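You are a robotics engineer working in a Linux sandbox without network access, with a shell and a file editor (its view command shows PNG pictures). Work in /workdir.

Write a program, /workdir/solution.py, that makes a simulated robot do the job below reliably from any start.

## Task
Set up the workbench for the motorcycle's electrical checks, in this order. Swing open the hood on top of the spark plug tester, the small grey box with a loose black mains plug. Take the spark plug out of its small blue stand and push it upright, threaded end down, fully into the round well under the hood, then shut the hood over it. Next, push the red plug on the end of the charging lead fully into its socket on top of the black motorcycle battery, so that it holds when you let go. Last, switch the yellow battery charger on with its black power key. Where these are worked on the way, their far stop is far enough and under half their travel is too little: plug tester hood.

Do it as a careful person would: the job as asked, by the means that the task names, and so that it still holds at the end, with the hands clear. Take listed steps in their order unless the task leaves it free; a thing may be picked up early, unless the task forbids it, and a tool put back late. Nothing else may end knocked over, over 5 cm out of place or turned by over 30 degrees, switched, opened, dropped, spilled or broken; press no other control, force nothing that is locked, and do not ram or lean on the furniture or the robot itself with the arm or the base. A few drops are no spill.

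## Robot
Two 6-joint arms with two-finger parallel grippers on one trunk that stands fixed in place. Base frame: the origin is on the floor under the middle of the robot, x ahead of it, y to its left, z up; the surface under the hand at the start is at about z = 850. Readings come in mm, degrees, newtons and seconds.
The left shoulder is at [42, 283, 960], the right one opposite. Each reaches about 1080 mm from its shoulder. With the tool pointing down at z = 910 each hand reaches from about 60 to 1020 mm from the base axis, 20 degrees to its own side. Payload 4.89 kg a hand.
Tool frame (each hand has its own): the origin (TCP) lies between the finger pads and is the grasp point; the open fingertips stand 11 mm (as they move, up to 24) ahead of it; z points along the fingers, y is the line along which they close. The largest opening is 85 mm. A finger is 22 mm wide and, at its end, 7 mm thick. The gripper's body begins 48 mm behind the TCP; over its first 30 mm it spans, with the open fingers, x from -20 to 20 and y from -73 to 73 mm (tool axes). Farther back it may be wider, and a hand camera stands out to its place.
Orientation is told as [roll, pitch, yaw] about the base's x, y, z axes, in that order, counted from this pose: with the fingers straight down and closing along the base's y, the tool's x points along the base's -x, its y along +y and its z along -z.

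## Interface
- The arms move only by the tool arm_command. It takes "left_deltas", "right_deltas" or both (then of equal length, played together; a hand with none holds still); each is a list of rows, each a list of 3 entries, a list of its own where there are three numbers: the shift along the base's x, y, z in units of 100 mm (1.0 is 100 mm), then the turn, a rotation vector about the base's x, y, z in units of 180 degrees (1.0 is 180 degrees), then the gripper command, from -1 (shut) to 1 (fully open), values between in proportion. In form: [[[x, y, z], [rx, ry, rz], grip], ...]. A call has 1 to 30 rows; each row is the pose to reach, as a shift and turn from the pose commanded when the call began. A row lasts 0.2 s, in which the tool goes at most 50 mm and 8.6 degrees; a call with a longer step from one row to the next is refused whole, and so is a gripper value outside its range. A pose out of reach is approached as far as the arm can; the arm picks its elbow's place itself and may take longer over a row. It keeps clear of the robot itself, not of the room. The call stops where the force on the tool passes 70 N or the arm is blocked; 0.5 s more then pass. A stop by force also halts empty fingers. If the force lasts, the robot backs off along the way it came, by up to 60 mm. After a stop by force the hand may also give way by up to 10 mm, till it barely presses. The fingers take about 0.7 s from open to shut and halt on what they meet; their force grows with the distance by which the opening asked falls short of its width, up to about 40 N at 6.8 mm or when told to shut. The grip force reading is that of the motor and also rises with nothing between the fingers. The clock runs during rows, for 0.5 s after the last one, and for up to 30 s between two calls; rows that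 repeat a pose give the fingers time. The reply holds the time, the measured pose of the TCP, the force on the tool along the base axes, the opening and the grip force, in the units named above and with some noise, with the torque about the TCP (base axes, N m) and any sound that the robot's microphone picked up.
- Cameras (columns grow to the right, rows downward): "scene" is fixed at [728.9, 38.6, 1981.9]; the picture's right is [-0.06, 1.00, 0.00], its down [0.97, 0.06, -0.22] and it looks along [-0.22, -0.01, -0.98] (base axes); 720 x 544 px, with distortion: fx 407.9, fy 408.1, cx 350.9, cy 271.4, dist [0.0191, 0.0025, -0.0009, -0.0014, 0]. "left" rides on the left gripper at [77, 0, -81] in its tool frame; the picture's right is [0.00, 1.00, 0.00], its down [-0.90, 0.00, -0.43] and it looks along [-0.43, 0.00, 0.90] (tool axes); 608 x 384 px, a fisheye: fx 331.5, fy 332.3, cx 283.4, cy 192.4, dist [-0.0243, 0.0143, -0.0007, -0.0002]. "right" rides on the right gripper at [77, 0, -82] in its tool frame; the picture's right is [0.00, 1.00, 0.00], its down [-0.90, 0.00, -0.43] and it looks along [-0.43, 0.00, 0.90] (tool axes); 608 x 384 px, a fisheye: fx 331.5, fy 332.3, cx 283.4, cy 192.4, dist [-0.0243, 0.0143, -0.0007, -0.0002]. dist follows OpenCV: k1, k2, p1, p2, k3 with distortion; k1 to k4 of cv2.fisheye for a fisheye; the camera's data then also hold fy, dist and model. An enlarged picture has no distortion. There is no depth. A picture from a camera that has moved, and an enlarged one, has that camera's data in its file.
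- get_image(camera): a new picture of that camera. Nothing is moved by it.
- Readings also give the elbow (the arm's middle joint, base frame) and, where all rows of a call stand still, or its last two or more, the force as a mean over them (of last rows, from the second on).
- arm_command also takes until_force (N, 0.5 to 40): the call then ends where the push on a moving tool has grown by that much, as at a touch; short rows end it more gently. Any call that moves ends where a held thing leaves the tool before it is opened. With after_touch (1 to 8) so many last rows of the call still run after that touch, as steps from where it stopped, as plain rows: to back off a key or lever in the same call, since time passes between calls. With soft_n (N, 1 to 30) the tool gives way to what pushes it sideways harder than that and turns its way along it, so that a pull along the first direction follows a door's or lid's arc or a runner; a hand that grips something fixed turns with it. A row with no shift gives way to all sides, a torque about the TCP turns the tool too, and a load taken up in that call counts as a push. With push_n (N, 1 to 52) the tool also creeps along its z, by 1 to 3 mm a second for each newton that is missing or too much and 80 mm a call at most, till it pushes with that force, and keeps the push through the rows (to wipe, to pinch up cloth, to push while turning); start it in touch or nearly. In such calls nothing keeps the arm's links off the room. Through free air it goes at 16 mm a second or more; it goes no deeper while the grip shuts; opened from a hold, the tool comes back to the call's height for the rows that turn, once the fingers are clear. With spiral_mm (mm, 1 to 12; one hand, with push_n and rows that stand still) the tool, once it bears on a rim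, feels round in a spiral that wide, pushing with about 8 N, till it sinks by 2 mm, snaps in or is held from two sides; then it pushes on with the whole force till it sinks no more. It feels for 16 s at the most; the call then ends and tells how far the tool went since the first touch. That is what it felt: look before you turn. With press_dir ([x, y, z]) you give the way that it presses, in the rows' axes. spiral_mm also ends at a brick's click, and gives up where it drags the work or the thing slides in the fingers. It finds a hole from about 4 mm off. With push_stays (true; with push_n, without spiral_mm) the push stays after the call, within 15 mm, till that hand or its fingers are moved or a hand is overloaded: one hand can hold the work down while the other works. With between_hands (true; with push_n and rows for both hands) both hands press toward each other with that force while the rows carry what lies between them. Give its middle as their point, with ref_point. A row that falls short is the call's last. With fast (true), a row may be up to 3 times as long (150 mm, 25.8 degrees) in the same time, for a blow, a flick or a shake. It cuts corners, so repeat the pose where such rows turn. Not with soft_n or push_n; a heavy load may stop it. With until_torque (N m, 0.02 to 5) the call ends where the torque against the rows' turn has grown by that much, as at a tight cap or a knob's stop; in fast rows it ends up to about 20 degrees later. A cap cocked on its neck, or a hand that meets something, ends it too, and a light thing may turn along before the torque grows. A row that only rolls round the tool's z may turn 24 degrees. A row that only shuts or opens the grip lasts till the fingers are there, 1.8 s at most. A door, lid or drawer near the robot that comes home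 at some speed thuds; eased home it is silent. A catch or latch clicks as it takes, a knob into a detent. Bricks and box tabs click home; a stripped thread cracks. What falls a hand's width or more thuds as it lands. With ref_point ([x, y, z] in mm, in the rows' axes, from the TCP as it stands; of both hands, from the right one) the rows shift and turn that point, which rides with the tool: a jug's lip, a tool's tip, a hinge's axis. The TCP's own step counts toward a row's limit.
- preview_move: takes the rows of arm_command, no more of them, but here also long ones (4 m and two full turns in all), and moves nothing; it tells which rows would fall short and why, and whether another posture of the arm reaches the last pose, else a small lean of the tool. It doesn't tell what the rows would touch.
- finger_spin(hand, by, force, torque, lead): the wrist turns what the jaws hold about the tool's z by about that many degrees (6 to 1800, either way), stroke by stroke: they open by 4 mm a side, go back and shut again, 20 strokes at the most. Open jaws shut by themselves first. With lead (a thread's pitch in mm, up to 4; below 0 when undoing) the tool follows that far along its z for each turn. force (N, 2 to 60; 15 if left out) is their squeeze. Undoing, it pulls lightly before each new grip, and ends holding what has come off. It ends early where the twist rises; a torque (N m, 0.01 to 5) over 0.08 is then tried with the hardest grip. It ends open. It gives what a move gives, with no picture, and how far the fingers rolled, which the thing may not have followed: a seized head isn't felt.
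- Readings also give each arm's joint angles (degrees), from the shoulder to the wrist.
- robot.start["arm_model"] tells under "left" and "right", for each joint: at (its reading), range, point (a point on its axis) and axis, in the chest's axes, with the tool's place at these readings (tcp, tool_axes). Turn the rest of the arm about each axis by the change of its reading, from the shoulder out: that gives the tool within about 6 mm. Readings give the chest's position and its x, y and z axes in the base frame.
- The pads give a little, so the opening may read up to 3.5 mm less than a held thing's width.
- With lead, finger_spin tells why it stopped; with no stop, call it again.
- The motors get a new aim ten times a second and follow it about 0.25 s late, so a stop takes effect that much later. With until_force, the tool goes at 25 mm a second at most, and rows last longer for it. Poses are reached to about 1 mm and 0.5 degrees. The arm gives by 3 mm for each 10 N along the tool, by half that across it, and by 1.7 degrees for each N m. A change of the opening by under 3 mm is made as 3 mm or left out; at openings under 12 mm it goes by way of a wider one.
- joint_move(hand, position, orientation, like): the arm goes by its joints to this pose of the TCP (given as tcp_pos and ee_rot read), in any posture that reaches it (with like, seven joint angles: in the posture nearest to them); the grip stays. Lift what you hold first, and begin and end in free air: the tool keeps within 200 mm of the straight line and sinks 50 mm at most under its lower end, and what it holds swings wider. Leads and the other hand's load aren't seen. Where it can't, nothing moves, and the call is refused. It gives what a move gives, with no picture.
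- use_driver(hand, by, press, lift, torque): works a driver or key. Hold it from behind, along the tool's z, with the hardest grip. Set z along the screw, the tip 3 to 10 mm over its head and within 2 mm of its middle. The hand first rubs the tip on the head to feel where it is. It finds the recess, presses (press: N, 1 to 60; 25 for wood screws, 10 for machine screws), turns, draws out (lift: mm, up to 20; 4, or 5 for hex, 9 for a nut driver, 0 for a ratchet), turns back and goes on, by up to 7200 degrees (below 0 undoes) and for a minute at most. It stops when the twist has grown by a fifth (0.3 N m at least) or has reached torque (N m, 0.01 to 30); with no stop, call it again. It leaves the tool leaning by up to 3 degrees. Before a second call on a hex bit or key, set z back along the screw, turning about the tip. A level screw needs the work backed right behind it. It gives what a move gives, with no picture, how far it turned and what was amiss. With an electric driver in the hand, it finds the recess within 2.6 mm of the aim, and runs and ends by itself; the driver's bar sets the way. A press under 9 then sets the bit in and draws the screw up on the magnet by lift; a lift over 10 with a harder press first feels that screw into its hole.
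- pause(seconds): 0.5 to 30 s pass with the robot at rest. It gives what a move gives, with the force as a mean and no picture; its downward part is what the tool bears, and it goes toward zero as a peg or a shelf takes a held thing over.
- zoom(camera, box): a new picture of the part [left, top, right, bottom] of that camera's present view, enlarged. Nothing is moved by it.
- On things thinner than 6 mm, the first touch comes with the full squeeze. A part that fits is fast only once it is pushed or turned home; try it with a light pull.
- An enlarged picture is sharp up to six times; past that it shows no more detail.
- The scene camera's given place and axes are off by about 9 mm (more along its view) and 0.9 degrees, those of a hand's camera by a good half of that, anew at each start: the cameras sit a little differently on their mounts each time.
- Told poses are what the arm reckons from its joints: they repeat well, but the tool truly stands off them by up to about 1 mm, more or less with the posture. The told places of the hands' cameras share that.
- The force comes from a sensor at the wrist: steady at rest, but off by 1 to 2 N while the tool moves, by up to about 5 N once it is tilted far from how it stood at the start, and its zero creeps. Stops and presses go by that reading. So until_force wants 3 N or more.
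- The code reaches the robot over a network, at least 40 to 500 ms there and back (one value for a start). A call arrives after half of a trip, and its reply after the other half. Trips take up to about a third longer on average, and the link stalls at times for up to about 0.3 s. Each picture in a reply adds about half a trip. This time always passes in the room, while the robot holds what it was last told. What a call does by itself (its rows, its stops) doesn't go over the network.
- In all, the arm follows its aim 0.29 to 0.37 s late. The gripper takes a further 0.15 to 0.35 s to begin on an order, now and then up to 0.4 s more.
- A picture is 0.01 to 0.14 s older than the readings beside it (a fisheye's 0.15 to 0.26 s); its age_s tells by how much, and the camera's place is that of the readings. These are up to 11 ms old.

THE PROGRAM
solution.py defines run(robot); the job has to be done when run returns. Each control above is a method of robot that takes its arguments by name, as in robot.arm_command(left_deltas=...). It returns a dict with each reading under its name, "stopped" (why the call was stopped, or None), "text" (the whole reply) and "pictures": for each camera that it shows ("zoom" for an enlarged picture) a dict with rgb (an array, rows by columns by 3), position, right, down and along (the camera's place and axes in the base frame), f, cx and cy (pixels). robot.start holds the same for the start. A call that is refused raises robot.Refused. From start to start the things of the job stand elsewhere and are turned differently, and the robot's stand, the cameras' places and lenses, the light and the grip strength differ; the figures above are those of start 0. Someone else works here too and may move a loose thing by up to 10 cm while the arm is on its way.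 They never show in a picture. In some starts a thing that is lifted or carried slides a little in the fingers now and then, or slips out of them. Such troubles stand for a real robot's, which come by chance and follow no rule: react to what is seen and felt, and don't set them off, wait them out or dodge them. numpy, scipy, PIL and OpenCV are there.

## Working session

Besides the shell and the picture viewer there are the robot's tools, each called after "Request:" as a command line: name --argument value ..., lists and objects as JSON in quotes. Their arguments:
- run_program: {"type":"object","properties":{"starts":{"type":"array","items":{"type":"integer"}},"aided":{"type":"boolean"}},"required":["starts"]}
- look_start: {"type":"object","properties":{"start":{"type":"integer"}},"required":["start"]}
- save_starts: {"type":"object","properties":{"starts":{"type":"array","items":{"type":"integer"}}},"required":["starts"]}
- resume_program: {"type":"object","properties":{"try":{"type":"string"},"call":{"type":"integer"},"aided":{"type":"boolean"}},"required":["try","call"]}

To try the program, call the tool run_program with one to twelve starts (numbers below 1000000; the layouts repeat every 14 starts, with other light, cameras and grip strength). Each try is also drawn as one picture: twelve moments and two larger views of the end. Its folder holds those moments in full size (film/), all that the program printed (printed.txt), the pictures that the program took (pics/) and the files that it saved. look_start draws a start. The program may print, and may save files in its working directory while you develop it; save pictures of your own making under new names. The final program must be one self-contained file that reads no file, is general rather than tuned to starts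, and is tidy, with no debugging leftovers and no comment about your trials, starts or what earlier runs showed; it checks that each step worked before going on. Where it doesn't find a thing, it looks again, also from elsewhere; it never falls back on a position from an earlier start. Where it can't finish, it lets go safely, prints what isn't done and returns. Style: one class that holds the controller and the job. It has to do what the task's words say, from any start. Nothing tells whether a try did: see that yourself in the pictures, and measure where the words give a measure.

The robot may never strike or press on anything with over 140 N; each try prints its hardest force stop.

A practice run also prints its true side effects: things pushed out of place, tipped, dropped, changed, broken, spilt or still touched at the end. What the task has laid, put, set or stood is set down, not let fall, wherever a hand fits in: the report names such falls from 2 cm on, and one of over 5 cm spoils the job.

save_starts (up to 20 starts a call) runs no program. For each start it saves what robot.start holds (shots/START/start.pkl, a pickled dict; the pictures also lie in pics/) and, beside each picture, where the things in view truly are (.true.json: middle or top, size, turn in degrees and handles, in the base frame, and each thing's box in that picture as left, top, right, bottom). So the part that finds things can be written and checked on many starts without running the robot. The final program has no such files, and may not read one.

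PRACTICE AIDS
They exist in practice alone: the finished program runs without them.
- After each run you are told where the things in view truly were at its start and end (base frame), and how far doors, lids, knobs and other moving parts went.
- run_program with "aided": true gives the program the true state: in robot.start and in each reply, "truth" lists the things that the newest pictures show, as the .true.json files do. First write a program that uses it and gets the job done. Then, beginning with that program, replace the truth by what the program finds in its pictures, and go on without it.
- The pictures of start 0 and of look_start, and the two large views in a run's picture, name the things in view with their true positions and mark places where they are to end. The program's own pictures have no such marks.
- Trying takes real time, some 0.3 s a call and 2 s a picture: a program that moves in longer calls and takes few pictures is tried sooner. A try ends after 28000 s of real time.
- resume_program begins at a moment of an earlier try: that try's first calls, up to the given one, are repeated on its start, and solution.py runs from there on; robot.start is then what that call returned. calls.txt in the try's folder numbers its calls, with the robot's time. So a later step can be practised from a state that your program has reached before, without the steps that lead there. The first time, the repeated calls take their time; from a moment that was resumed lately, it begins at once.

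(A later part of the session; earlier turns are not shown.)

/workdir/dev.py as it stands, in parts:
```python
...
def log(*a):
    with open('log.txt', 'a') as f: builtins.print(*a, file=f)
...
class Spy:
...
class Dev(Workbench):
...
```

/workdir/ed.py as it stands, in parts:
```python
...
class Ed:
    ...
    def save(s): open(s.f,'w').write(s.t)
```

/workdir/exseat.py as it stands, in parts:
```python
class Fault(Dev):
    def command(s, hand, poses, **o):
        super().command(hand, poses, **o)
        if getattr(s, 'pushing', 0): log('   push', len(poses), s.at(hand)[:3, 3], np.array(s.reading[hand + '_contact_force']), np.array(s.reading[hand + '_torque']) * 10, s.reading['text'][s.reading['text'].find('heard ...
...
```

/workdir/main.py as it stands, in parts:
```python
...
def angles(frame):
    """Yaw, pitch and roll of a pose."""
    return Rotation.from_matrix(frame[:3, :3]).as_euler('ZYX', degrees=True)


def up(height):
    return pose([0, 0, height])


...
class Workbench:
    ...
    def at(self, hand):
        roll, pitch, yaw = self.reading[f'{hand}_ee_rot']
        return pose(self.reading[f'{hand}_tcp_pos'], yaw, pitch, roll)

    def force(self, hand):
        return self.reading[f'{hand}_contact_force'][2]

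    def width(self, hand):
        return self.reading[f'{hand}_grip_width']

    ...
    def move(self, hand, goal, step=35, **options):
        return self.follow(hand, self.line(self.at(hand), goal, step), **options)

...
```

```bash
cd /workdir; sed -n 470,930p main.py
```

```text
    def ceiling(self, hand, frame):
        """The greatest height to which the arm can lift the hand from a pose."""
        x, y, z = apply(frame, WRIST) - np.multiply(SHOULDER, [1, SIDES[hand], 1])
        return frame[2, 3] - z + np.sqrt(max(ARM ** 2 - x ** 2 - y ** 2, 0))

    def route(self, hand, goal, height=SAFE):
        """Poses from over the hand to over the goal: at height, or higher if known things are in the way."""
        start = self.at(hand)
        if norm((goal - start)[:2, 3]) < 30 and alike(goal, start):
            height = BENCH
        for level in range(int(np.clip(goal[2, 3], height, SAFE)), SAFE + 200, 20):
            way = [up(max(min(level, self.ceiling(hand, p)) - p[2, 3], 0)) @ p
                   for p in [start] + self.line(start, goal)]
            if self.clearance(hand, way, self.width(hand)) > 12:
                break
        return way

    def travel(self, hand, goal, opening=None, height=SAFE):
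        way = self.route(hand, goal, height)
        self.move(hand, way[0])
        self.opening[hand] = self.opening[hand] if opening is None else opening
        self.follow(hand, [p for leg in zip(way, way[1:]) for p in self.line(*leg, 45, 8)])
        if gap(way[-1], goal) > 1:
            self.reach(hand, goal)

    def park(self, *hands):
        for hand in hands:
            goal = pose([560, 420 * SIDES[hand], 1260])
            if gap(self.at(hand), goal) > 20:
                self.travel(hand, goal)

    def grip(self, hand, opening, expected):
        self.opening[hand] = opening
        self.command(hand, [self.at(hand)] * 2)
        if abs(self.width(hand) - expected) > 3:
            self.blocked.append(self.at(hand))
            raise RuntimeError(f'the fingers stand at {self.width(hand):.0f} mm instead of {expected:.0f}')

    def let_go(self, hand, opening):
        self.load = None
        self.opening[hand] = opening
        self.command(hand, [self.at(hand)] * 2)
        self.move(hand, self.at(hand) @ up(50), 15)

    def choose(self, hand, options, opening, target):
        """Of pairs of pose and cost, a pose within reach: cheap, near to upright and clear of all but the target."""
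        ranked = []
        for goal, cost in options:
            room = self.clearance(hand, [goal], opening, target)
            if room > -10 and not lies(goal):
                cost += np.abs(angles(goal)) @ [0.04, 0.05, 0.3] - min(room, 4 * room, 18)
                cost += sum(20 for other in self.blocked if alike(goal, other) and norm((goal - other)[:2, 3]) < 30)
                ranked.append((cost, goal))
        for _, goal in sorted(ranked, key=lambda option: option[0]):
            way = self.route(hand, goal)[::-3][::-1] + [goal]
            if 'fall short' not in self.robot.preview_move(**self.rows(hand, way))['text']:
                return goal
        raise RuntimeError(f'the hand has no way to get at the {target}')

    @staticmethod
    def fingers(opening):
        """A model of the fingers in the hand's axes."""
        tip = 11 + 13 * np.sqrt(1 - min(opening / WIDE, 1) ** 2)
        return [(box(xs, side * (opening / 2 + np.array(ys)), zs), None) for side in (-1, 1)
                for xs, ys, zs in (((-11.5, 11.5), (0, 13), (-tip, 25)), ((-17, 17), (4, 33), (22, 60)))]

    def clearance(self, hand, poses, opening, target=None):
        """The least distance from the hand and its load, at any of the poses, to the things that are known."""
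        parts = [points for points, _ in self.fingers(opening)]
        parts += [box((-17, 17), (-68, 68), (60, 85)), box((-34, 55), (-34, 34), (85, 150)),
                  box((-98, -34), (-15, 15), (83, 118))]
        if self.load and self.load.hand == hand:
            target = self.load.plug.name
            parts += [points for points, _ in placed(self.load.hold, MODELS[target])]
        points = np.vstack([lattice(part) for part in parts])
        points = np.vstack([apply(p, points) for p in poses])
        over_bench = points[:, 2].min() - BENCH
        return min(distance(points, self.known(self.where.keys() - {target})).min(), 15 + 5 * over_bench)

    def known(self, names):
        return [part for name in names for part in placed(self.where[name], self.models[name])]

    # Finding things

    def watch(self, hand, place, height=SAFE):
        """Holds the hand's camera over a place, which it then sees a little above the middle of its picture."""
        x, y, z = place[:3, 3]
        pitch = -np.clip((np.hypot(x, y) - 750) / 7, 0, 28)
        eye = apply(pose(pitch=pitch), self.mount[hand][:3, 3])
        back = eye[0] + (height + eye[2] - z) * np.tan(np.radians(18 - pitch))
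        self.travel(hand, pose([x - back, y, height], pitch=pitch), None if self.load else WIDE)

    def locate(self, name):
        """Finds a thing and measures its pose from close by. Gives the hand whose camera then looks at it."""
        middle = pose(centre(up(0), MODELS[name]))
        for found in self.sightings(name):
            for _ in range(3):
                if found is None:
                    break
                aim = found @ middle
                hand = self.hand_for(aim[1, 3])
                self.watch(hand, aim)
                found = self.spot(hand, name, aim[:2, 3], 120, [found] if name in RESTS else [])
                if found is not None and gap(found @ middle, aim) < 40:
                    found = self.measure(hand, name, found) if name in RESTS else found
                    if found is not None:
                        self.where[name] = found
                        return hand
        raise RuntimeError(f'the {name} is nowhere to be seen')

    def sightings(self, name):
        """Where a thing last was, then where the scene camera sees it, then what the hands see from lookouts."""
        yield self.where.get(name)
        self.park(*SIDES)
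        yield self.spot('scene', name, (650, 0), 500)
        for x, y in LOOKOUTS:
            hand = self.hand_for(y)
            self.watch(hand, pose([x, y, BENCH]), SAFE + 130)
            yield self.spot(hand, name, (x, y), 250)

    def spot(self, camera, name, middle, reach, hints=()):
        """The pose of a thing that rests within reach of middle, or None if the camera doesn't show it there."""
        parts, rests = self.models[name], RESTS.get(name, [(up(0), WOOD)])
        span = reach + np.abs(corners(placed(rests[-1][0], parts))[:, :2]).max()
        view = self.view(camera, box((-span, span), (-span, span), [BENCH]) + [*middle, 0], name)
        guesses = [guess @ rest for rest, ground in rests
                   for guess in self.search(view, placed(rest, parts), ground, middle, reach)]
        leads = [self.best_fit([view], parts, [guess], SLIDING, 10) for guess in [*hints, *guesses]]
        best, least = None, 0.5
        for guess, promise in sorted(leads, key=lambda lead: -lead[1])[:10]:
            if promise < 0.3 or least > 0.6:
                break
            if name in RESTS:
                found, quality = self.examine(camera, name, tumbled(guess, parts), FREE, 10)
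            else:
                found, quality = self.examine(camera, name, [guess], SLIDING if camera in SIDES else FLOATING)
            if quality > least:
                best, least = found, quality
        return best

    def examine(self, camera, name, guesses, give, reach=5, parts=None):
        """Fits a thing's model to an enlarged picture of the guessed poses."""
        parts = parts or self.models[name]
        view = self.view(camera, np.vstack([apply(guess, corners(parts)) for guess in guesses]), name)
        return self.best_fit([view], parts, guesses, give, reach, least=80)

    def check(self, camera, name, guesses, give, parts=None):
        """The pose at which a thing is seen, close to one of the guesses; None if it is at none."""
        found, quality = self.examine(camera, name, guesses, give, parts=parts)
        return found if quality > 0.45 else None

    def measure(self, hand, name, guess):
        """The pose of a plug that stands, leans or lies, from views from two sides; None if they don't agree."""
        parts, start, views = MODELS[name], self.at(hand), []
        guesses = tumbled(guess, parts)
        for x, y in ((0, -70), (60, 70)):
            self.command(hand, self.line(self.at(hand), pose([x, y * SIDES[hand], 0]) @ start))
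            views.append(self.view(hand, np.vstack([apply(guess, corners(parts)) for guess in guesses]), name))
        found = self.best_fit(views, parts, guesses, FREE, 10)[0]
        (x, y, z), middle = found[:3, 2], centre(found, parts)
        flat = [pose([*middle[:2], BENCH], np.degrees(np.arctan2(y, x)) + half) @ rest
                for rest, _ in RESTS[name] if lies(rest) for half in (0, 180)]
        flat = [rest for rest in flat if abs(z) < 0.2 and rest[2, 3] - 15 < middle[2] < rest[2, 3] + 4]
        poses, give = (flat, SLIDING) if flat else ([pose(found[:3, 3])], UPRIGHT) if z > 0.99 else ([found], FREE)
        guesses = [guess @ pose(yaw=spin) for guess in poses for spin in range(0, 360, 15)]
        found, quality = self.best_fit(views, parts, guesses, give)
        return found if quality > 0.42 and apply(found, corners(parts))[:, 2].min() > BENCH - 7 else None

    def confirm(self, hand, name, give=STANDING):
        """A last look before a thing is touched, as it may have been moved."""
        found = self.check(hand, name, [self.where[name]], give)
        if found is None or gap(found, self.where[name]) > 6:
            raise RuntimeError(f'the {name} is no longer where it was')
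        self.where[name] = found
        return found

    def measure_hold(self):
        """Sees how far the load sticks out of the fingers, as it may have slid. Its upper end is in their shade."""
        hand, name = self.load.hand, self.load.plug.name
        guesses = [self.at(hand) @ self.load.hold @ up(-slide) for slide in range(-5, 21, 5)]
        found = self.check(hand, name, guesses, SINKING, MODELS[name][:2] + blank(MODELS[name][2:]))
        if found is not None:
            self.load.hold = inv(self.at(hand)) @ found

    def hood_angle(self, hand):
        """Sees how far the hood is open, and sets it so in the tester's model."""
        self.watch(hand, self.where['tester'] @ up(100))
        hinge = self.confirm(hand, 'tester') @ HINGE
        found = self.check(hand, 'hood', [hinge @ pose(pitch=a) for a in range(0, HOOD_OPEN + 1, 5)], SWINGING)
        if found is None:
            raise RuntimeError("the hood can't be made out")
        self.models['tester'] = TESTER + blank(placed(inv(self.where['tester']) @ found, HOOD))
        return np.degrees(np.arctan2(*(inv(hinge) @ found)[[0, 2], 2]))

    def display_lit(self, hand):
        """Whether the charger's display shows dark figures."""
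        self.watch(hand, self.where['charger'] @ up(70))
        points = apply(self.confirm(hand, 'charger'), DISPLAY)
        view = self.view(hand, points)
        shade = self.sample(view.tones, self.project(view, points)[None])[0, :, 0]
        return np.mean(shade < np.percentile(shade, 70) - 0.4) > 0.05

    def calibrate(self, hand):
        """Finds how the camera sits on the hand, from the bench as seen from several poses and from the fingers."""
        self.hand_for(100 * SIDES[hand])
        lens, told = self.lens[hand], self.mount[hand]
        views, hands = [], []
        for x, y, z, yaw, pitch in CALIBRATION:
            self.move(hand, pose([x, y * SIDES[hand], z], yaw * SIDES[hand], pitch))
            views.append(self.zoom(hand, [lens['cx'] - 170, 0, lens['cx'] + 170, 340]))
            hands.append(self.at(hand))
        matches = self.match(views)

        def misses(shift, turn, level):
            for view, at in zip(views, hands):
                view.pose = at @ pose(shift, *turn) @ told
            return np.concatenate([self.transfer(*match, level).ravel() / np.sqrt(1 + len(match[2]) / 10)
                                   for match in matches])

        x = least_squares(lambda x: misses(x[:3], x[3:6], x[6]), [0, 0, 0, 0, 0, 0, BENCH], loss='soft_l1').x
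        shift, rest = x[:3], x[3:]
        tip = [(side * (6.55 + 4 * np.cos(t)), -6.9 - 4 * np.sin(t)) for side in (-1, 1) for t in np.arange(4) / 1.91]
        profile = tip + [(-10.55, 26), (10.55, 26)]
        fingers = [(box((-10, 10), (47.5 * side, 72.5 * side), (-3, 60)), None) for side in (-1, 1)]
        fingers += [(np.array([[x, y * side, z] for x, z in profile for y in ys]), colour)
                    for ys, colour in (((44.5, 49.5), (60, 60, 60)), ((42.5, 44.5), DARK)) for side in (-1, 1)]
        fingers += [(box((-12, 12), (41.5 * side, 72.5 * side), (25, 60)), None) for side in (-1, 1)]
        still = SimpleNamespace(**vars(views[0]))
        still.tones, still.front, still.behind = np.mean([view.tones for view in views], 0), [], []
        for _ in range(2):
            still.pose = pose((0, 0, 0), *rest[:3]) @ told
            found, quality = self.best_fit([still], fingers, [pose(-shift)], (100, 100, 100, 0, 0, 0), 3)
            shift = -found[:3, 3]
            rest = least_squares(lambda x: misses(shift, x[:3], x[3]), rest, loss='soft_l1').x
        if quality < 0.5 or abs(rest[3] - BENCH) > 5:
            raise RuntimeError(f"the {hand} hand's camera could not be calibrated")
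        self.mount[hand] = pose(shift, *rest[:3]) @ told

    def match(self, views):
        """For pairs of views, the pixels in both that show the same marks on the bench."""
        sift = cv2.SIFT_create(2500, contrastThreshold=0.015)
        marks = [sift.detectAndCompute(view.grey, None) for view in views]
        matches = []
        for (first, (keys1, codes1)), (second, (keys2, codes2)) in itertools.combinations(zip(views, marks), 2):
            pairs = [(keys1[best.queryIdx].pt, keys2[best.trainIdx].pt) for best, other
                     in cv2.BFMatcher().knnMatch(codes1, codes2, k=2) if best.distance < 0.8 * other.distance]
            a, b = np.reshape(pairs, (-1, 2, 2)).swapaxes(0, 1) - 0.25
            near = norm(self.transfer(first, second, a, b, BENCH), axis=1) < 40
            if near.sum() >= 12:
                flat = cv2.findHomography(a[near], b[near], cv2.RANSAC, 1.2)[1][:, 0] > 0
                if flat.sum() >= 10:
                    matches.append((first, second, a[near][flat], b[near][flat]))
        if len(matches) < 4:
            raise RuntimeError('too few marks are seen on the bench')
        return matches

    def transfer(self, first, second, a, b, level):
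        """How far pixels a of one view, taken to lie on a level, fall from pixels b in another."""
        eye = first.pose[:3, 3]
        rays = np.c_[(a - first.centre) / first.f, np.ones(len(a))] @ first.pose[:3, :3].T
        return self.project(second, eye + rays * (level - eye[2]) / rays[:, 2:]) - b

    # Pictures

    @staticmethod
    def told_pose(picture):
        axes = np.transpose([picture['right'], picture['down'], picture['along']])
        matrix = pose(picture['position'])
        matrix[:3, :3] = Rotation.from_matrix(axes).as_matrix()
        return matrix

    def eye(self, camera):
        return self.at(camera) @ self.mount[camera] if camera in SIDES else self.told_pose(self.lens[camera])

    def view(self, camera, points, subject=None):
        """An enlarged picture of the points, with what is known to lie in front of its subject and behind it."""
        lens = self.lens[camera]
        seen = apply(inv(self.eye(camera)), points)
        off = norm(seen[:, :2], axis=1, keepdims=True)
        spread = np.arctan2(off, seen[:, 2:]) / off if lens.get('model') == 'fisheye' else 1 / seen[:, 2:]
        px = [lens['cx'], lens['cy']] + lens['f'] * seen[:, :2] * spread
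        margin = 6 + 12 * lens['f'] / norm(seen, axis=1).mean()
        size = np.array(lens['rgb'].shape[1::-1])
        low = np.clip(px.min(0) - margin, 0, size - 30)
        view = self.zoom(camera, [*low, *np.clip(px.max(0) + margin, low + 30, size)])
        if camera in SIDES:
            view.front = placed(self.at(camera), self.fingers(self.width(camera)))
        if self.load and self.load.hand == camera and self.load.plug.name != subject:
            view.front += blank(placed(self.at(camera) @ self.load.hold, MODELS[self.load.plug.name]))
        if camera in SIDES and subject in ('hood', 'spark plug', 'charging plug'):
            near = [name for name in ('stand', 'tester', 'battery') if name in self.where
                    and norm((self.where[name][:3, 3] - points.mean(0))[:2]) < 100 + np.ptp(points[:, 0]) / 2]
            view.behind = [(part, colour) for part, colour in self.known(near) if colour]
        return view

    def zoom(self, camera, region):
        self.reading = self.robot.pause(seconds=0.5)
        picture = self.robot.zoom(camera=camera, box=[int(edge) for edge in region])['pictures']['zoom']
        rgb = np.asarray(picture['rgb'])
        return SimpleNamespace(grey=cv2.cvtColor(rgb, cv2.COLOR_RGB2GRAY), pose=self.eye(camera), f=picture['f'],
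                               tones=cv2.GaussianBlur(self.tones(rgb), (0, 0), 1), front=[], behind=[],
                               centre=np.array([picture['cx'], picture['cy']]), size=np.array(rgb.shape[1::-1]))

    @staticmethod
    def tones(rgb):
        """Colours as log brightness and two log ratios, so that steps between them don't depend on the light."""
        mix = np.array([[1 / 3, 2, 0], [1 / 3, -2, -2], [1 / 3, 0, 2]], np.float32)
        return np.log(np.asarray(rgb, np.float32) + 12) @ mix

    @staticmethod
    def project(view, points):
        seen = apply(inv(view.pose), points)
        return view.centre + view.f * seen[..., :2] / np.maximum(seen[..., 2:], 1)

    @staticmethod
    def sample(image, px):
        return cv2.remap(image, px.astype(np.float32), None, cv2.INTER_LINEAR, borderMode=cv2.BORDER_REPLICATE)

    def outline(self, view, parts, spacing=5):
        """Points on the visible edges of the parts, with each edge's normal in the picture and step in colour."""
        layers = view.behind + parts + view.front
        labels = np.full(view.size[::-1], -1, np.int16)
        rings = []
        for label, (points, _) in enumerate(layers):
            px = self.project(view, points)
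            ring = cv2.convexHull(px.astype(np.float32), returnPoints=False)[:, 0]
            cv2.fillConvexPoly(labels, np.round(px[ring] * 16).astype(np.int32), label, shift=4)
            rings.append((points[ring], px[ring]))
        colours = self.tones([colour or (np.nan,) * 3 for _, colour in layers] + [WOOD])
        edges = []
        for label in range(len(view.behind), len(view.behind) + len(parts)):
            points, px = (np.vstack([ring, ring[:1]]) for ring in rings[label])
            sides = np.diff(px, axis=0)
            run = np.r_[0, np.cumsum(norm(sides, axis=1))]
            along = np.arange(0, run[-1] - 0.01, np.clip(run[-1] / 30, 2, spacing))
            points = np.transpose([np.interp(along, run, column) for column in points.T])
            sides = sides[np.searchsorted(run, along, 'right') - 1]
            normals = sides[:, ::-1] * [1, -1] / norm(sides, axis=1, keepdims=True)
            px = self.project(view, points)
            inner, outer = (labels.T[tuple(np.clip(np.round(px + normals * shift).astype(int), 0, view.size - 1).T)]
                            for shift in (-1.3, 1.8))
            steps = colours[label] - colours[outer]
            seen = (inner == label) & (norm(steps, axis=1) > 0.15) & ((px > 3) & (px < view.size - 4)).all(1)
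            edges.append(np.c_[points, normals, steps][seen])
        edges = np.vstack(edges)
        return np.split(edges[distance(edges[:, :3], view.behind) > -1], [3, 5], axis=1)

    def best_fit(self, views, parts, guesses, give, reach=5, least=1):
        """Of the fits from several guesses, the pose that explains most edges, and the share of them that is seen.
        An outline with less than the least number of points counts as partly missing."""
        fits = [self.fit(views, parts, guess, give, reach) for guess in guesses]
        found, seen = max(fits, key=lambda fit: np.sum(fit[1] - 0.3))
        return found, seen.sum() / max(len(seen), least)

    def fit(self, views, parts, guess, give, reach):
        """Draws a model onto the edges within reach of it. Gives its pose and how well each edge point is seen."""
        free = np.flatnonzero(give)
        spring = 4 / np.array(give)[free] ** 2
        state = np.zeros(6)
        pivot = pose(guess[:3, 3], np.degrees(np.arctan2(-guess[0, 1], guess[1, 1])))

        def moved(step):
            return pivot @ pose(step[:3], *step[:2:-1]) @ inv(pivot) @ guess

        def layered(view):
            from_below = parts is MODELS['spark plug'] and (inv(guess) @ view.pose)[2, 3] < 20
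            return placed(moved(state), parts[::-1] if from_below else parts)

        size = np.median(np.ptp(corners(parts), axis=0))
        for reach in np.geomspace(reach, max(0.8, size / 100), 5):
            probes = [moved(state + probe) @ inv(moved(state)) for probe in 0.1 * np.eye(6)[free]]
            edges = [self.offsets(view, layered(view), probes, reach) for view in views]
            if min(map(len, edges)) < 15:
                return guess, np.zeros(1)
            (shift, trust, pixel), slope = np.vstack(edges).T[:3], np.vstack(edges)[:, 3:] / 0.1
            change = np.zeros(len(free))
            for width in (1, 0.5, 0.3, 0.2, 0.2):
                weight = trust / (1 + ((shift - slope @ change) / (width * np.maximum(reach, 3 * pixel))) ** 2)
                change = np.linalg.solve(slope.T * weight @ slope + np.diag(spring + 0.02),
                                         slope.T @ (weight * shift) - spring * state[free])
            state[free] += change
        return moved(state), trust * (np.abs(shift - slope @ change) < np.maximum(0.75 * reach, 1.5 * pixel))

    def offsets(self, view, parts, probes, reach):
        """A row for each point of an outline: how far off its edge is seen, how clearly, the size of a pixel there,
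        and how far each of the probing motions would move the point toward it."""
        points, normals, steps = self.outline(view, parts)
        if not len(points):
            return []
        px = self.project(view, points)
        pixel = norm(points - view.pose[:3, 3], axis=1) / view.f
        shift, trust = self.nearest_edges(view, px, normals, steps, np.ceil(max(reach / pixel.mean(), 2.5)))
        moves = [((self.project(view, apply(probe, points)) - px) * normals).sum(1) * pixel for probe in probes]
        return np.transpose([shift * pixel, trust, pixel, *moves])

    def nearest_edges(self, view, px, normals, steps, span):
        """How far along each normal the picture shows the expected step in colour, and how clearly, from 0 to 1."""
        shifts = np.arange(-span - 1, span + 1.1, 0.5)
        lines = px[:, None] + normals[:, None] * shifts[:, None]
        profile = np.mean([self.sample(view.tones, lines + aside * normals[:, None, ::-1] * [1, -1])
                           for aside in (-2, 0, 2)], 0)
        shifts, size = shifts[2:-2], norm(steps, axis=1)
        drops = np.einsum('nsc,nc->ns', profile[:, :-4] - profile[:, 4:], steps / size[:, None])
        best = np.argmax(drops * np.exp(-0.7 * (shifts / span) ** 2), axis=1)
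        peak = drops[np.arange(len(px)), best]
        weight = (np.maximum(drops - 0.6 * peak[:, None], 0) + 1e-9) * (np.abs(shifts - shifts[best, None]) < 2.1)
        return weight @ shifts / weight.sum(1), np.clip(peak / (0.05 + 0.1 * size), 0, 1) ** 2

    def search(self, view, parts, ground, middle, reach):
        """The poses on the bench at which a model's outline agrees best with a view.
        The outline is that from above or, of a slender thing on end, from a slant."""
        radius = norm(corners(parts)[:, :2], axis=1).max()
        cell = np.clip(radius / 16, 3, 5)
        slant = 25 if np.ptp(corners(parts)[:, 2]) > 4 * radius else 0
        above = SimpleNamespace(pose=pose(pitch=slant) @ pose([0, 0, 3000], 90, 180), f=6000, centre=300, front=[],
                                size=np.array([600, 600]), behind=[(box((-200, 200), (-200, 200), [-5]), ground)])
        points, normals, steps = self.outline(above, parts, 2 * cell)
        keep = slice(None, None, len(points) // 90 + 1)
        points, normals, steps = points[keep], normals[keep] @ above.pose[:3, :2].T, steps[keep]
        steps = steps / norm(steps, axis=1, keepdims=True)
        pad, count = int(radius / cell) + 2, int(2 * reach / cell)
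        grid = (np.arange(-pad, count + pad) - count / 2) * cell
        levels = BENCH + np.round(points[:, 2] / 5) * 5
        slopes = {}
        for z in set(levels):
            px = self.project(view, box(middle[0] + grid, middle[1] + grid, [z]).reshape(len(grid), -1, 3))
            blurred = cv2.GaussianBlur(view.tones, (0, 0), 0.9 * cell * view.f / (view.pose[2, 3] - z))
            slope = np.concatenate(np.gradient(self.sample(blurred, px), axis=(0, 1)), -1)
            seen = ((px > 0) & (px < view.size)).all(-1, keepdims=True)
            slopes[z] = seen * slope / np.hypot(norm(slope, axis=-1, keepdims=True), 0.04)
        yaws = np.arange(-180, 180, np.degrees(2.5 * cell / radius))
        scores = np.zeros((len(yaws), count, count), np.float32)
        for score, yaw in zip(scores, yaws):
            cells = np.round(apply(pose(yaw=yaw), points) / cell).astype(int) + pad
            for (i, j, _), z, normal, step in zip(cells, levels, apply(pose(yaw=yaw), normals), steps):
                score -= slopes[z][i:i + count, j:j + count] @ np.outer(normal[:2], step).astype(np.float32).ravel()
        best = scores.max(0)
        peaks = np.argwhere(best == cv2.dilate(best, np.ones((5, 5))))
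        return [pose([middle[0] + grid[i + pad], middle[1] + grid[j + pad], BENCH], yaws[scores[:, i, j].argmax()])
                for i, j in peaks[np.argsort(-best[tuple(peaks.T)])[:5]]]


def run(robot):
    Workbench(robot).run()
```

```bash
cd /workdir; sed -n 150,330p runs/032_start2007/calls.txt | cut -c1-200; cat exseat.py; cat mk.sh; cat dev.py
```

```text
150 233.0 s arm_command
151 234.7 s arm_command
152 236.3 s arm_command
153 238.0 s arm_command
154 239.1 s pause
155 239.1 s zoom
156 240.6 s arm_command
157 242.3 s arm_command
158 243.8 s arm_command
159 245.3 s arm_command
160 248.8 s arm_command
161 249.8 s pause
162 249.9 s zoom
163 251.0 s pause
164 251.0 s zoom
165 253.2 s arm_command
166 257.3 s arm_command
167 258.6 s arm_command
168 262.1 s arm_command
169 263.2 s pause
170 263.2 s zoom
171 264.5 s pause
172 264.6 s zoom
173 265.7 s arm_command
174 266.8 s arm_command
175 267.9 s pause
176 267.9 s zoom
177 269.1 s pause
178 269.1 s zoom
179 270.9 s arm_command
180 272.9 s arm_command
181 275.0 s arm_command
182 276.0 s pause
183 276.1 s zoom
184 277.2 s arm_command
185 280.1 s arm_command
186 282.3 s arm_command
187 292.3 s arm_command
188 295.7 s arm_command
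189 297.1 s arm_command
190 298.8 s arm_command
191 300.2 s arm_command
192 302.5 s arm_command
193 303.6 s pause
194 303.6 s zoom
195 304.7 s pause
196 304.8 s zoom
197 306.7 s arm_command
198 310.2 s arm_command
199 311.5 s arm_command
200 314.1 s arm_command
201 315.2 s pause
202 315.3 s zoom
203 316.5 s pause
204 316.6 s zoom
205 317.7 s pause
206 317.8 s zoom
207 319.3 s arm_command
208 321.1 s arm_command
209 322.2 s pause
210 322.2 s zoom
211 324.1 s pause
212 324.1 s zoom
213 325.9 s arm_command
214 326.9 s pause
215 327.0 s zoom
216 328.7 s arm_command
217 329.7 s pause
218 329.8 s zoom
219 332.1 s preview_move
220 333.3 s arm_command
221 335.4 s arm_command
222 340.7 s arm_command
223 344.5 s arm_command
224 345.6 s pause
225 345.6 s zoom
226 346.8 s arm_command
227 349.6 s arm_command
228 351.3 s arm_command
229 352.9 s arm_command
230 353.4 s preview_move
231 355.2 s arm_command
232 357.7 s arm_command
233 358.7 s pause
234 358.8 s zoom
235 360.1 s pause
236 360.1 s zoom
237 363.2 s arm_command
238 364.3 s pause
239 364.4 s zoom
240 365.7 s arm_command
241 368.6 s arm_command
242 371.6 s arm_command
243 373.3 s arm_command
244 375.0 s arm_command
245 376.6 s arm_command
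246 387.8 s arm_command
247 389.5 s arm_command
248 391.1 s arm_command
249 392.7 s arm_command
250 394.1 s arm_command
251 395.2 s pause
252 395.2 s zoom
253 396.5 s pause
254 396.6 s zoom
255 398.3 s arm_command
256 398.6 s preview_move
257 399.8 s arm_command
258 401.2 s arm_command
259 402.3 s pause
260 402.4 s zoom
261 403.6 s pause
262 403.6 s zoom
263 406.8 s arm_command
264 407.8 s pause
265 407.9 s zoom
266 409.2 s arm_command
267 412.1 s arm_command
268 415.2 s arm_command
269 416.9 s arm_command
270 418.7 s arm_command
271 426.7 s arm_command
272 428.4 s arm_command
273 430.1 s arm_command
274 431.6 s arm_command
275 433.0 s arm_command
276 434.1 s pause
277 434.1 s zoom
278 435.4 s pause
279 435.5 s zoom
280 437.2 s arm_command
281 437.5 s preview_move
282 438.6 s arm_command
283 440.1 s arm_command
284 441.2 s pause
285 441.2 s zoom
286 442.5 s pause
287 442.6 s zoom
288 445.7 s arm_command
289 446.8 s pause
290 446.8 s zoom
291 447.9 s arm_command
292 450.7 s arm_command
293 453.8 s arm_command
294 455.4 s arm_command
295 457.1 s arm_command
296 458.7 s arm_command
297 464.9 s arm_command
298 466.6 s arm_command
299 468.1 s arm_command
300 469.6 s arm_command
301 470.6 s pause
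302 470.7 s zoom
303 472.0 s pause
304 472.1 s zoom
305 473.8 s arm_command
306 474.1 s preview_move
307 475.2 s arm_command
308 476.7 s arm_command
309 477.8 s pause
310 477.8 s zoom
311 479.1 s pause
312 479.2 s zoom
313 482.3 s arm_command
314 483.4 s pause
315 483.4 s zoom
316 484.6 s arm_command
317 487.6 s arm_command
318 490.6 s arm_command
319 492.3 s arm_command
320 493.9 s arm_command
321 495.6 s arm_command
322 505.8 s arm_command
323 507.5 s arm_command
324 509.1 s arm_command
325 510.6 s arm_command
326 512.1 s arm_command
327 513.2 s pause
328 513.2 s zoom
329 514.5 s pause
330 514.6 s zoom


class Fault(Dev):
    def command(s, hand, poses, **o):
        super().command(hand, poses, **o)
        if getattr(s, 'pushing', 0): log('   push', len(poses), s.at(hand)[:3, 3], np.array(s.reading[hand + '_contact_force']), np.array(s.reading[hand + '_torque']) * 10, s.reading['text'][s.reading['text'].find('heard'):][:20])
    def push_home(s):
        s.pushing = s.load.plug is CHARGING_PLUG
        try: super().push_home()
        finally: s.pushing = 0
    def confirm(s, hand, name, *a):
        r = super().confirm(hand, name, *a)
        if name in ('battery', 'charger'): log('   TRUTH', {k: x for k, x in s.robot.T.get('charging plug', {}).items() if k not in ('box', 'name', 'size')})
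        return r
Dev = Fault
#!/bin/bash
cat main.py dev.py "$@" > solution.py && python -c "import solution"


# ---------------------------------------------------------------- development harness
import pickle, time, builtins, traceback
np.set_printoptions(precision=1, suppress=True, linewidth=200)
TRUE = {'tester': 'plug tester well', 'stand': 'spark plug stand', 'battery': 'motorcycle battery', 'charger': 'battery charger',
        'spark plug': 'spark plug', 'charging plug': 'charging plug'}
MID = {'spark plug': 41, 'charging plug': 15}
def log(*a):
    with open('log.txt', 'a') as f: builtins.print(*a, file=f)
def print(*a):
    builtins.print(*a); log('!!', *a)
class Spy:
    def __init__(s, robot):
        s.r = robot; s.start = robot.start; s.Refused = robot.Refused; s.T = {}; s.n = 0; s.note(robot.start); s.rgb = None
    def note(s, r):
        for t in r.get('truth', []): s.T[t['name']] = t
    def __getattr__(s, name):
        def call(**k):
            r = getattr(s.r, name)(**k); s.n += 1; s.note(r)
            if name == 'preview_move' and 'fall short' in r['text']: log(f'   #{s.n} preview', r['text'][:230].replace('\n', ' '))
            if name == 'zoom': s.rgb = r['pictures']['zoom']['rgb']
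            if name == 'arm_command':
                h = 'left' if 'left_deltas' in k else 'right'
                heard = [l for l in r['text'].split('\n') if l.startswith('heard')]
                if r['stopped'] or heard or 'push_n' in k or 'out of reach' in r['text']:
                    log(f'   #{s.n}', h[0], np.array(r[h + '_tcp_pos']), np.array(r[h + '_ee_rot']), 'F', np.array(r[h + '_contact_force']), 'w', r[h + '_grip_width'],
                        'PUSH' * ('push_n' in k), (r['stopped'] or '').replace('the force on the tool changed by as much as was asked', 'touch')[:70], *heard,
                        *[l[:200] for l in r['text'].split('\n') if 'out of reach' in l])
            return r
        return call
class Dev(Workbench):
    def __init__(s, robot):
        s.k = 0; s.fits = []; super().__init__(Spy(robot))
    def zoom(s, camera, region):
        v = super().zoom(camera, region); s.k += 1; v.k = s.k; v.camera = camera; s.lastview = v; v.call = s.robot.n
        v.png = cv2.imencode('.png', s.robot.rgb[:, :, ::-1])[1]; v.fits = []; v.T = dict(s.robot.T); s.flush(); s.pending = v
        return v
    def flush(s):
        v = getattr(s, 'pending', None)
        if v: pickle.dump({k: x for k, x in vars(v).items() if k not in ('tones', 'grey')}, open(f'v{v.k:03d}.pkl', 'wb'))
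        s.pending = None
    def fit(s, views, parts, guess, give, reach):
        r = super().fit(views, parts, guess, give, reach); views[-1].fits.append((parts, guess, give, reach, r[0], r[1].mean())); return r
    def best_fit(s, views, parts, guesses, give, reach=5, least=1):
        r = super().best_fit(views, parts, guesses, give, reach, least); s.best = (parts, guesses[0], give, reach, *r)
        for v in views: v.best = s.best
        return r
    def measure(s, hand, name, guess):
        try: return super().measure(hand, name, guess)
        finally:
            v = s.lastview; v.what = name; f = s.best
            log(f'  v{v.k} #{v.call} measure {name} q{f[5]:.2f}', f[4][:3, 3], angles(f[4]), f'tilt {np.degrees(np.arccos(min(f[4][2, 2], 1))):.0f}', s.err(name, f[4]), s.robot.T.get(name, {}).get('yaw'))
    def err(s, name, found):
        t = s.robot.T.get(TRUE.get(name))
        if not t or found is None: return ''
        c = np.array(t.get('centre', t.get('top')), float)
        e = apply(found, [0, 0, MID.get(name, 0)]) - c
        return f"err {e if name in MID else e[:2]}" + (f" tilt {t.get('tilt')}" if name in MID else '')
    def examine(s, camera, name, guess, *a, **k):
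        r = super().examine(camera, name, guess, *a, **k); v = s.lastview; v.what = name; f = s.best
        log(f'  v{v.k} #{v.call} check {camera[0]} {name} q{f[5]:.2f}', 'NO' * int(r[1] <= 0.45), f[4][:3, 3], angles(f[4]), s.err(name, f[4])); return r
    def spot(s, camera, name, *a, **k):
        k0 = s.k; t = time.time(); r = super().spot(camera, name, *a, **k); log(f' v{k0 + 1} spot {camera[0]} {name} {time.time() - t:.1f}s', r is not None); return r
    def measure_hold(s):
        h = s.load.hold; super().measure_hold(); v = s.lastview; v.what = 'hold ' + v.what; l = s.load
        log(f'     hold', [int(f[5] * 100) for f in v.fits], (inv(h) @ l.hold)[:3, 3], 'before', s.err(l.plug.name, s.at(l.hand) @ h))
    def hood_angle(s, hand):
        try: r = None; r = super().hood_angle(hand); return r
        finally:
            v = s.lastview; v.what = 'hood'; log(f'     hood', r and round(r, 1), s.robot.T.get('plug tester hood', {}).get('now'))
    def calibrate(s, hand):
        m = s.mount[hand]
        try: super().calibrate(hand)
        finally:
            d = s.mount[hand] @ inv(m); log('calib', hand, d[:3, 3], angles(d), [round(float(f[5]), 2) for f in s.firstfits()])
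    def firstfits(s): return getattr(s, 'stillfits', [])
    def match(s, views):
        s.stillfits = views[0].fits; r = super().match(views); log('  matches', len(r), sum(len(m[2]) for m in r)); return r
    def display_lit(s, hand):
        r = super().display_lit(hand); s.lastview.what = 'lcd'; log(f'  v{s.k} lit', r); return r
    def choose(s, hand, options, opening, target):
        r = super().choose(hand, options, opening, target); log('  choose', hand, r[:3, 3], angles(r), 'clear', round(s.clearance(hand, [r], opening, target), 1)); return r
    def attempt(s, what, step):
        log(f'== #{s.robot.n} {what}'); return super().attempt(what, step)
def run(robot):
    d = Dev(robot)
    try: d.run()
    except Exception: log(traceback.format_exc()); raise
    finally: d.flush()
```

View /workdir/runs/032_start2007/film.png

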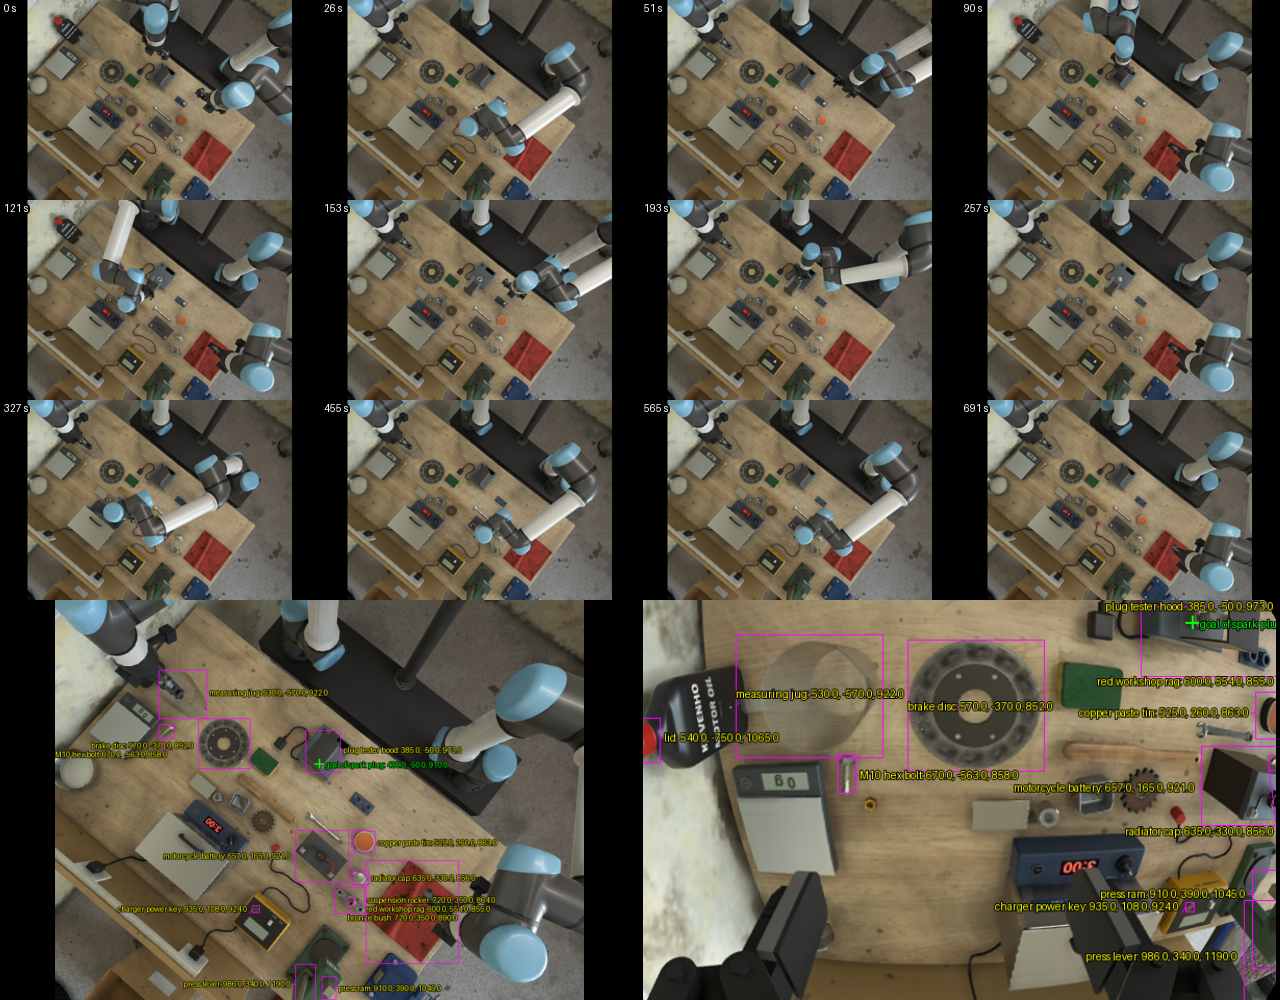

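```bash
cd /workdir; ls runs/032_start2007/pics | grep png | tail -50 | tr '\n' ' '; python - <<'E'
from PIL import Image, ImageDraw
import glob
fs=sorted(glob.glob('runs/032_start2007/pics/*_zoom.png'))
fs=[f for f in fs if 214<=int(f.split('/')[-1][:3])<=295][:12]
W=Image.new('RGB',(1600,900))
for i,f in enumerate(fs):
    im=Image.open(f); im.thumbnail((400,300)); W.paste(im,(i%4*400,i//4*300)); ImageDraw.Draw(W).text((i%4*400+2,i//4*300+2),f.split('/')[-1],fill='yellow')
W.save('tmp/a.png')
E
```

```text
208_zoom.png 214_zoom.png 226_zoom.png 228_zoom.png 235_zoom.png 237_zoom.png 239_zoom.png 243_zoom.png 245_zoom.png 249_zoom.png 252_zoom.png 260_zoom.png 269_zoom.png 271_zoom.png 275_zoom.png 289_zoom.png 291_zoom.png 297_zoom.png 299_zoom.png 302_zoom.png 316_zoom.png 318_zoom.png 324_zoom.png 326_zoom.png 329_zoom.png 342_zoom.png 344_zoom.png 350_zoom.png 352_zoom.png 356_zoom.png 370_zoom.png 372_zoom.png 378_zoom.png 380_zoom.png 383_zoom.png 397_zoom.png 399_zoom.png 405_zoom.png 407_zoom.png 411_zoom.png 423_zoom.png 425_zoom.png 432_zoom.png 434_zoom.png 437_zoom.png 450_zoom.png 452_zoom.png 458_zoom.png 460_zoom.png 463_zoom.png 
```

View /workdir/tmp/a.png

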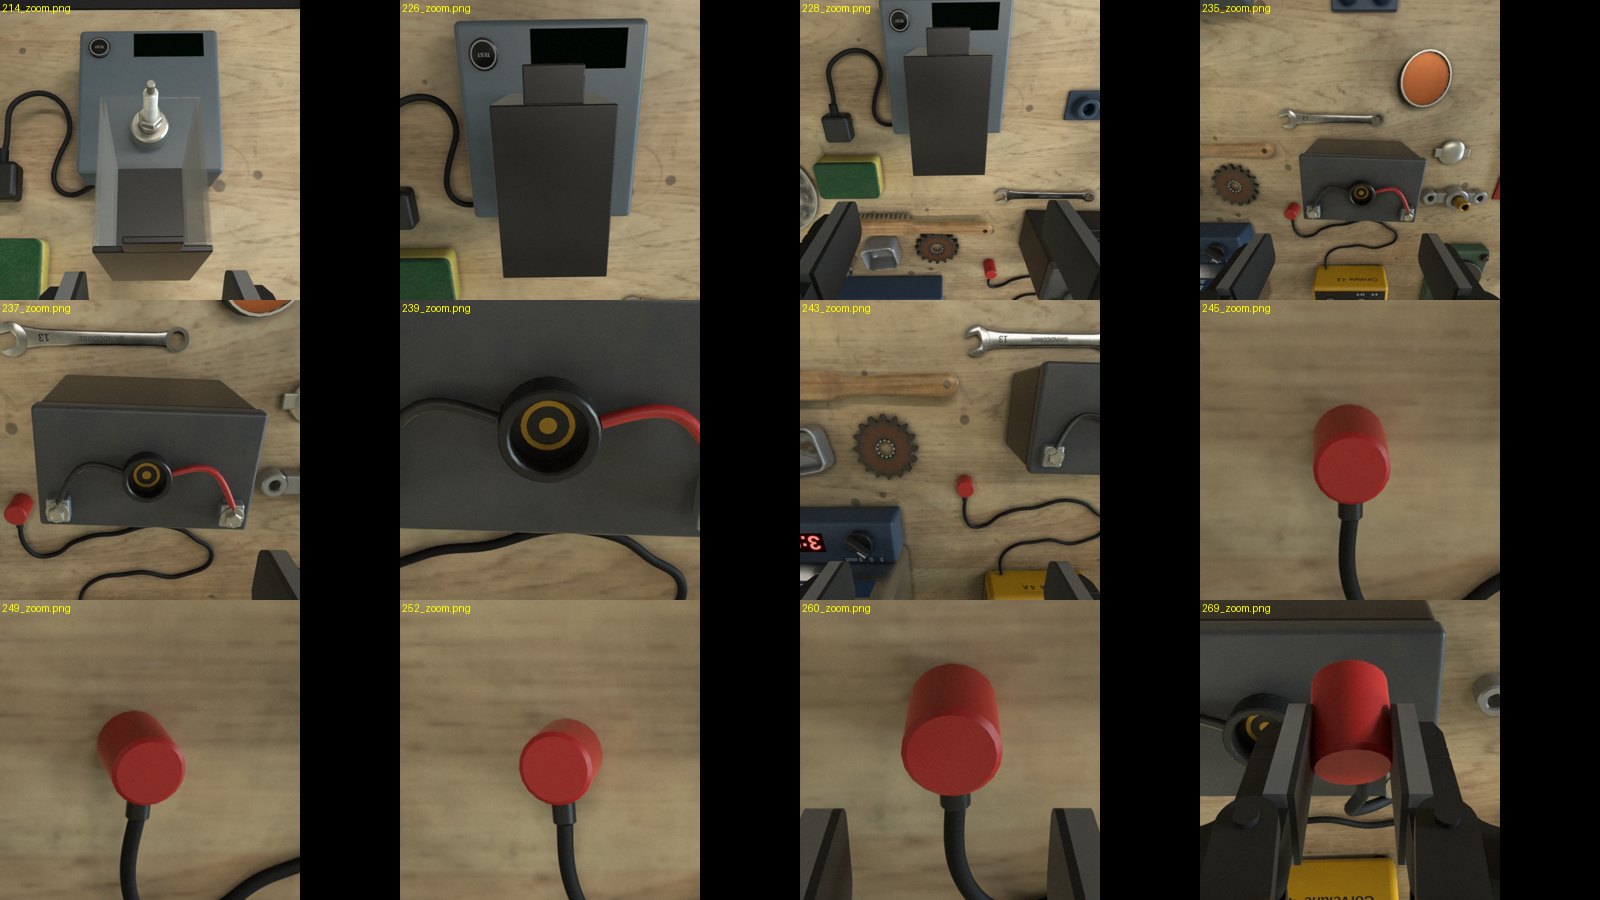

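```bash
cd /workdir; python - <<'E'
from PIL import Image, ImageDraw
import glob
fs=sorted(glob.glob('runs/032_start2007/pics/*_zoom.png'))
fs=[f for f in fs if int(f.split('/')[-1][:3]) in (269,271,275,289,297,299,302,324,329,350,378,458)]
W=Image.new('RGB',(1600,1050))
for i,f in enumerate(fs):
    im=Image.open(f); im.thumbnail((400,350)); W.paste(im,(i%4*400,i//4*350)); ImageDraw.Draw(W).text((i%4*400+2,i//4*350+2),f.split('/')[-1],fill='yellow')
W.save('tmp/a.png')
E
```

```text
(no output)
```

View /workdir/tmp/a.png

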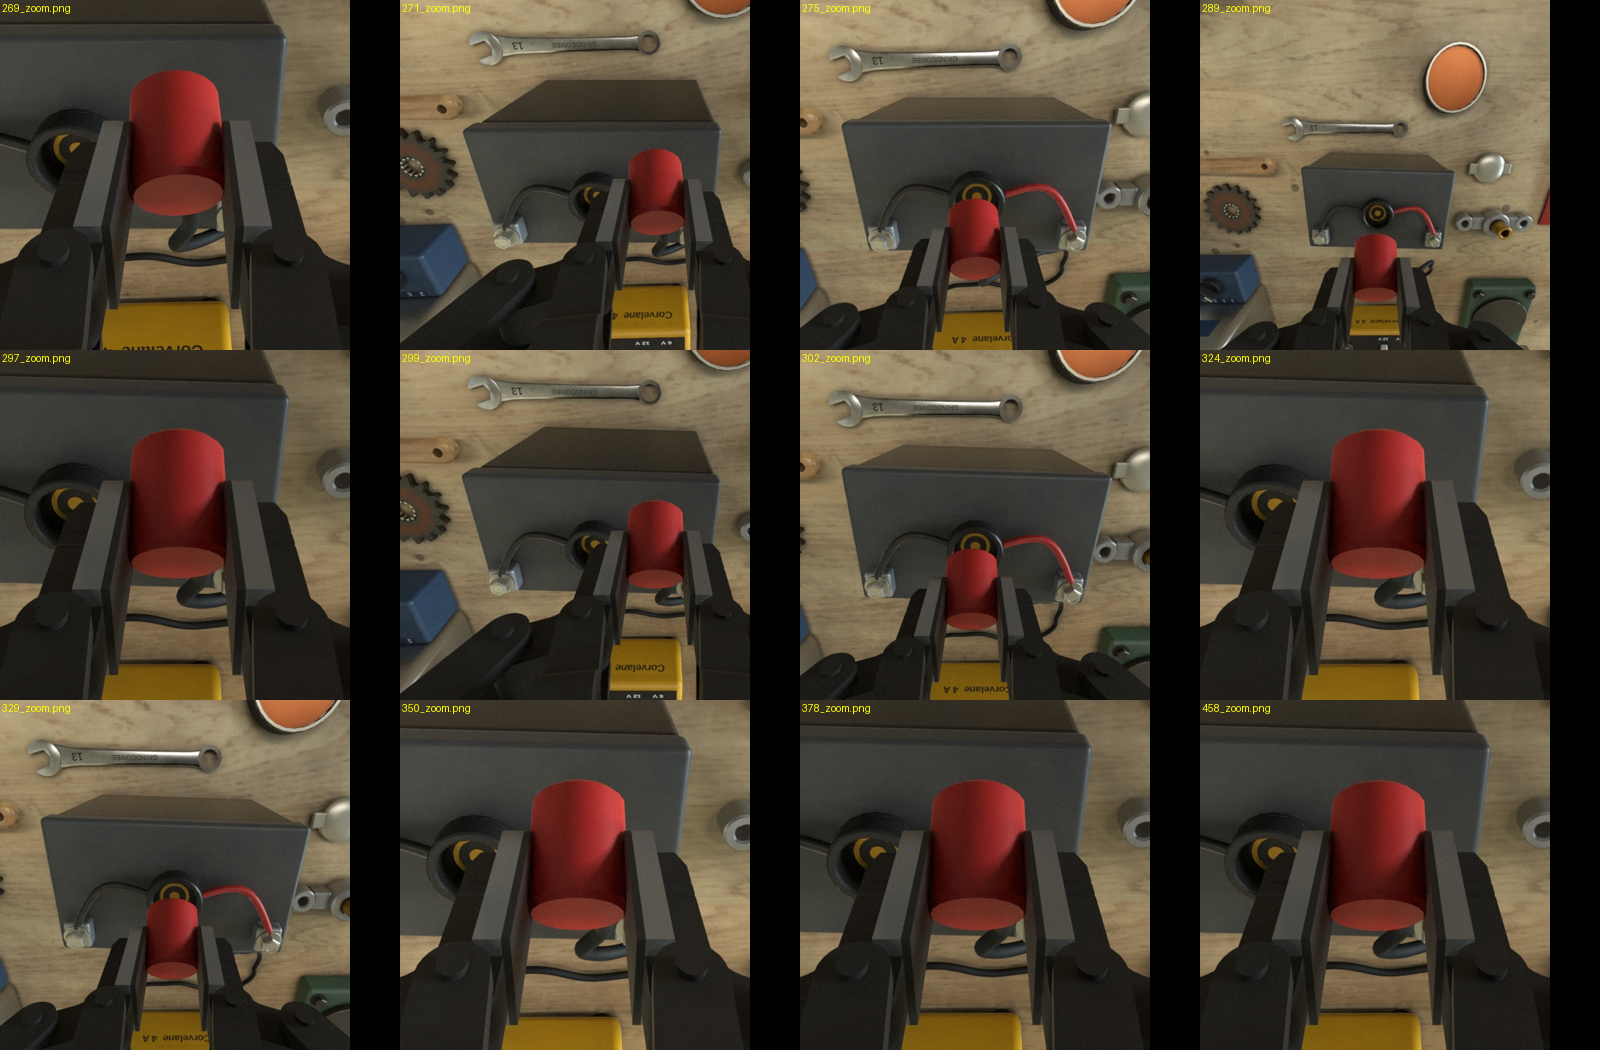

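```bash
cd /workdir; cat > exr1.py <<'E'


def run(robot):
    d = Dev(robot) if False else None
    r = Spy(robot)
    w = Workbench.__new__(Workbench)
    w.robot = r; w.reading = r.pause(seconds=0.5); w.load = None; w.opening = {'left': 0, 'right': 85}
    hand = 'left'
    def show(tag):
        r.get_image(camera='left'); r.get_image(camera='scene')
        t = r.T.get('charging plug', {}); b = r.T.get('motorcycle battery', {})
        log(tag, w.at(hand)[:3, 3], angles(w.at(hand)), 'F', np.array(w.reading['left_contact_force']), 'T', np.array(w.reading['left_torque']) * 10, 'w', w.width(hand), w.reading['left_gripper_force'], {k: x for k, x in t.items() if k not in ('box', 'name', 'size')})
        log('     ', w.reading['text'].replace('\n', ' | ')[:90], '...', [l for l in w.reading['text'].split('\n') if not l.startswith(('left_', 'right_', 'clock', 'chest'))])
    show('start')
    log(r.T.get('motorcycle battery'), [k for k in r.T])
    log([t for k, t in r.T.items() if 'socket' in k])
    rest = w.force(hand)
    w.move(hand, up(-30) @ w.at(hand), 2, until_force=4); show('touch')
    for push in (8, 14, 20, 30):
        w.command(hand, [w.at(hand)] * 12, push_n=push, press_dir=[0, 0, -1]); show(f'push{push}')
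E
./mk.sh exr1.py
```

```text
(no output)
```

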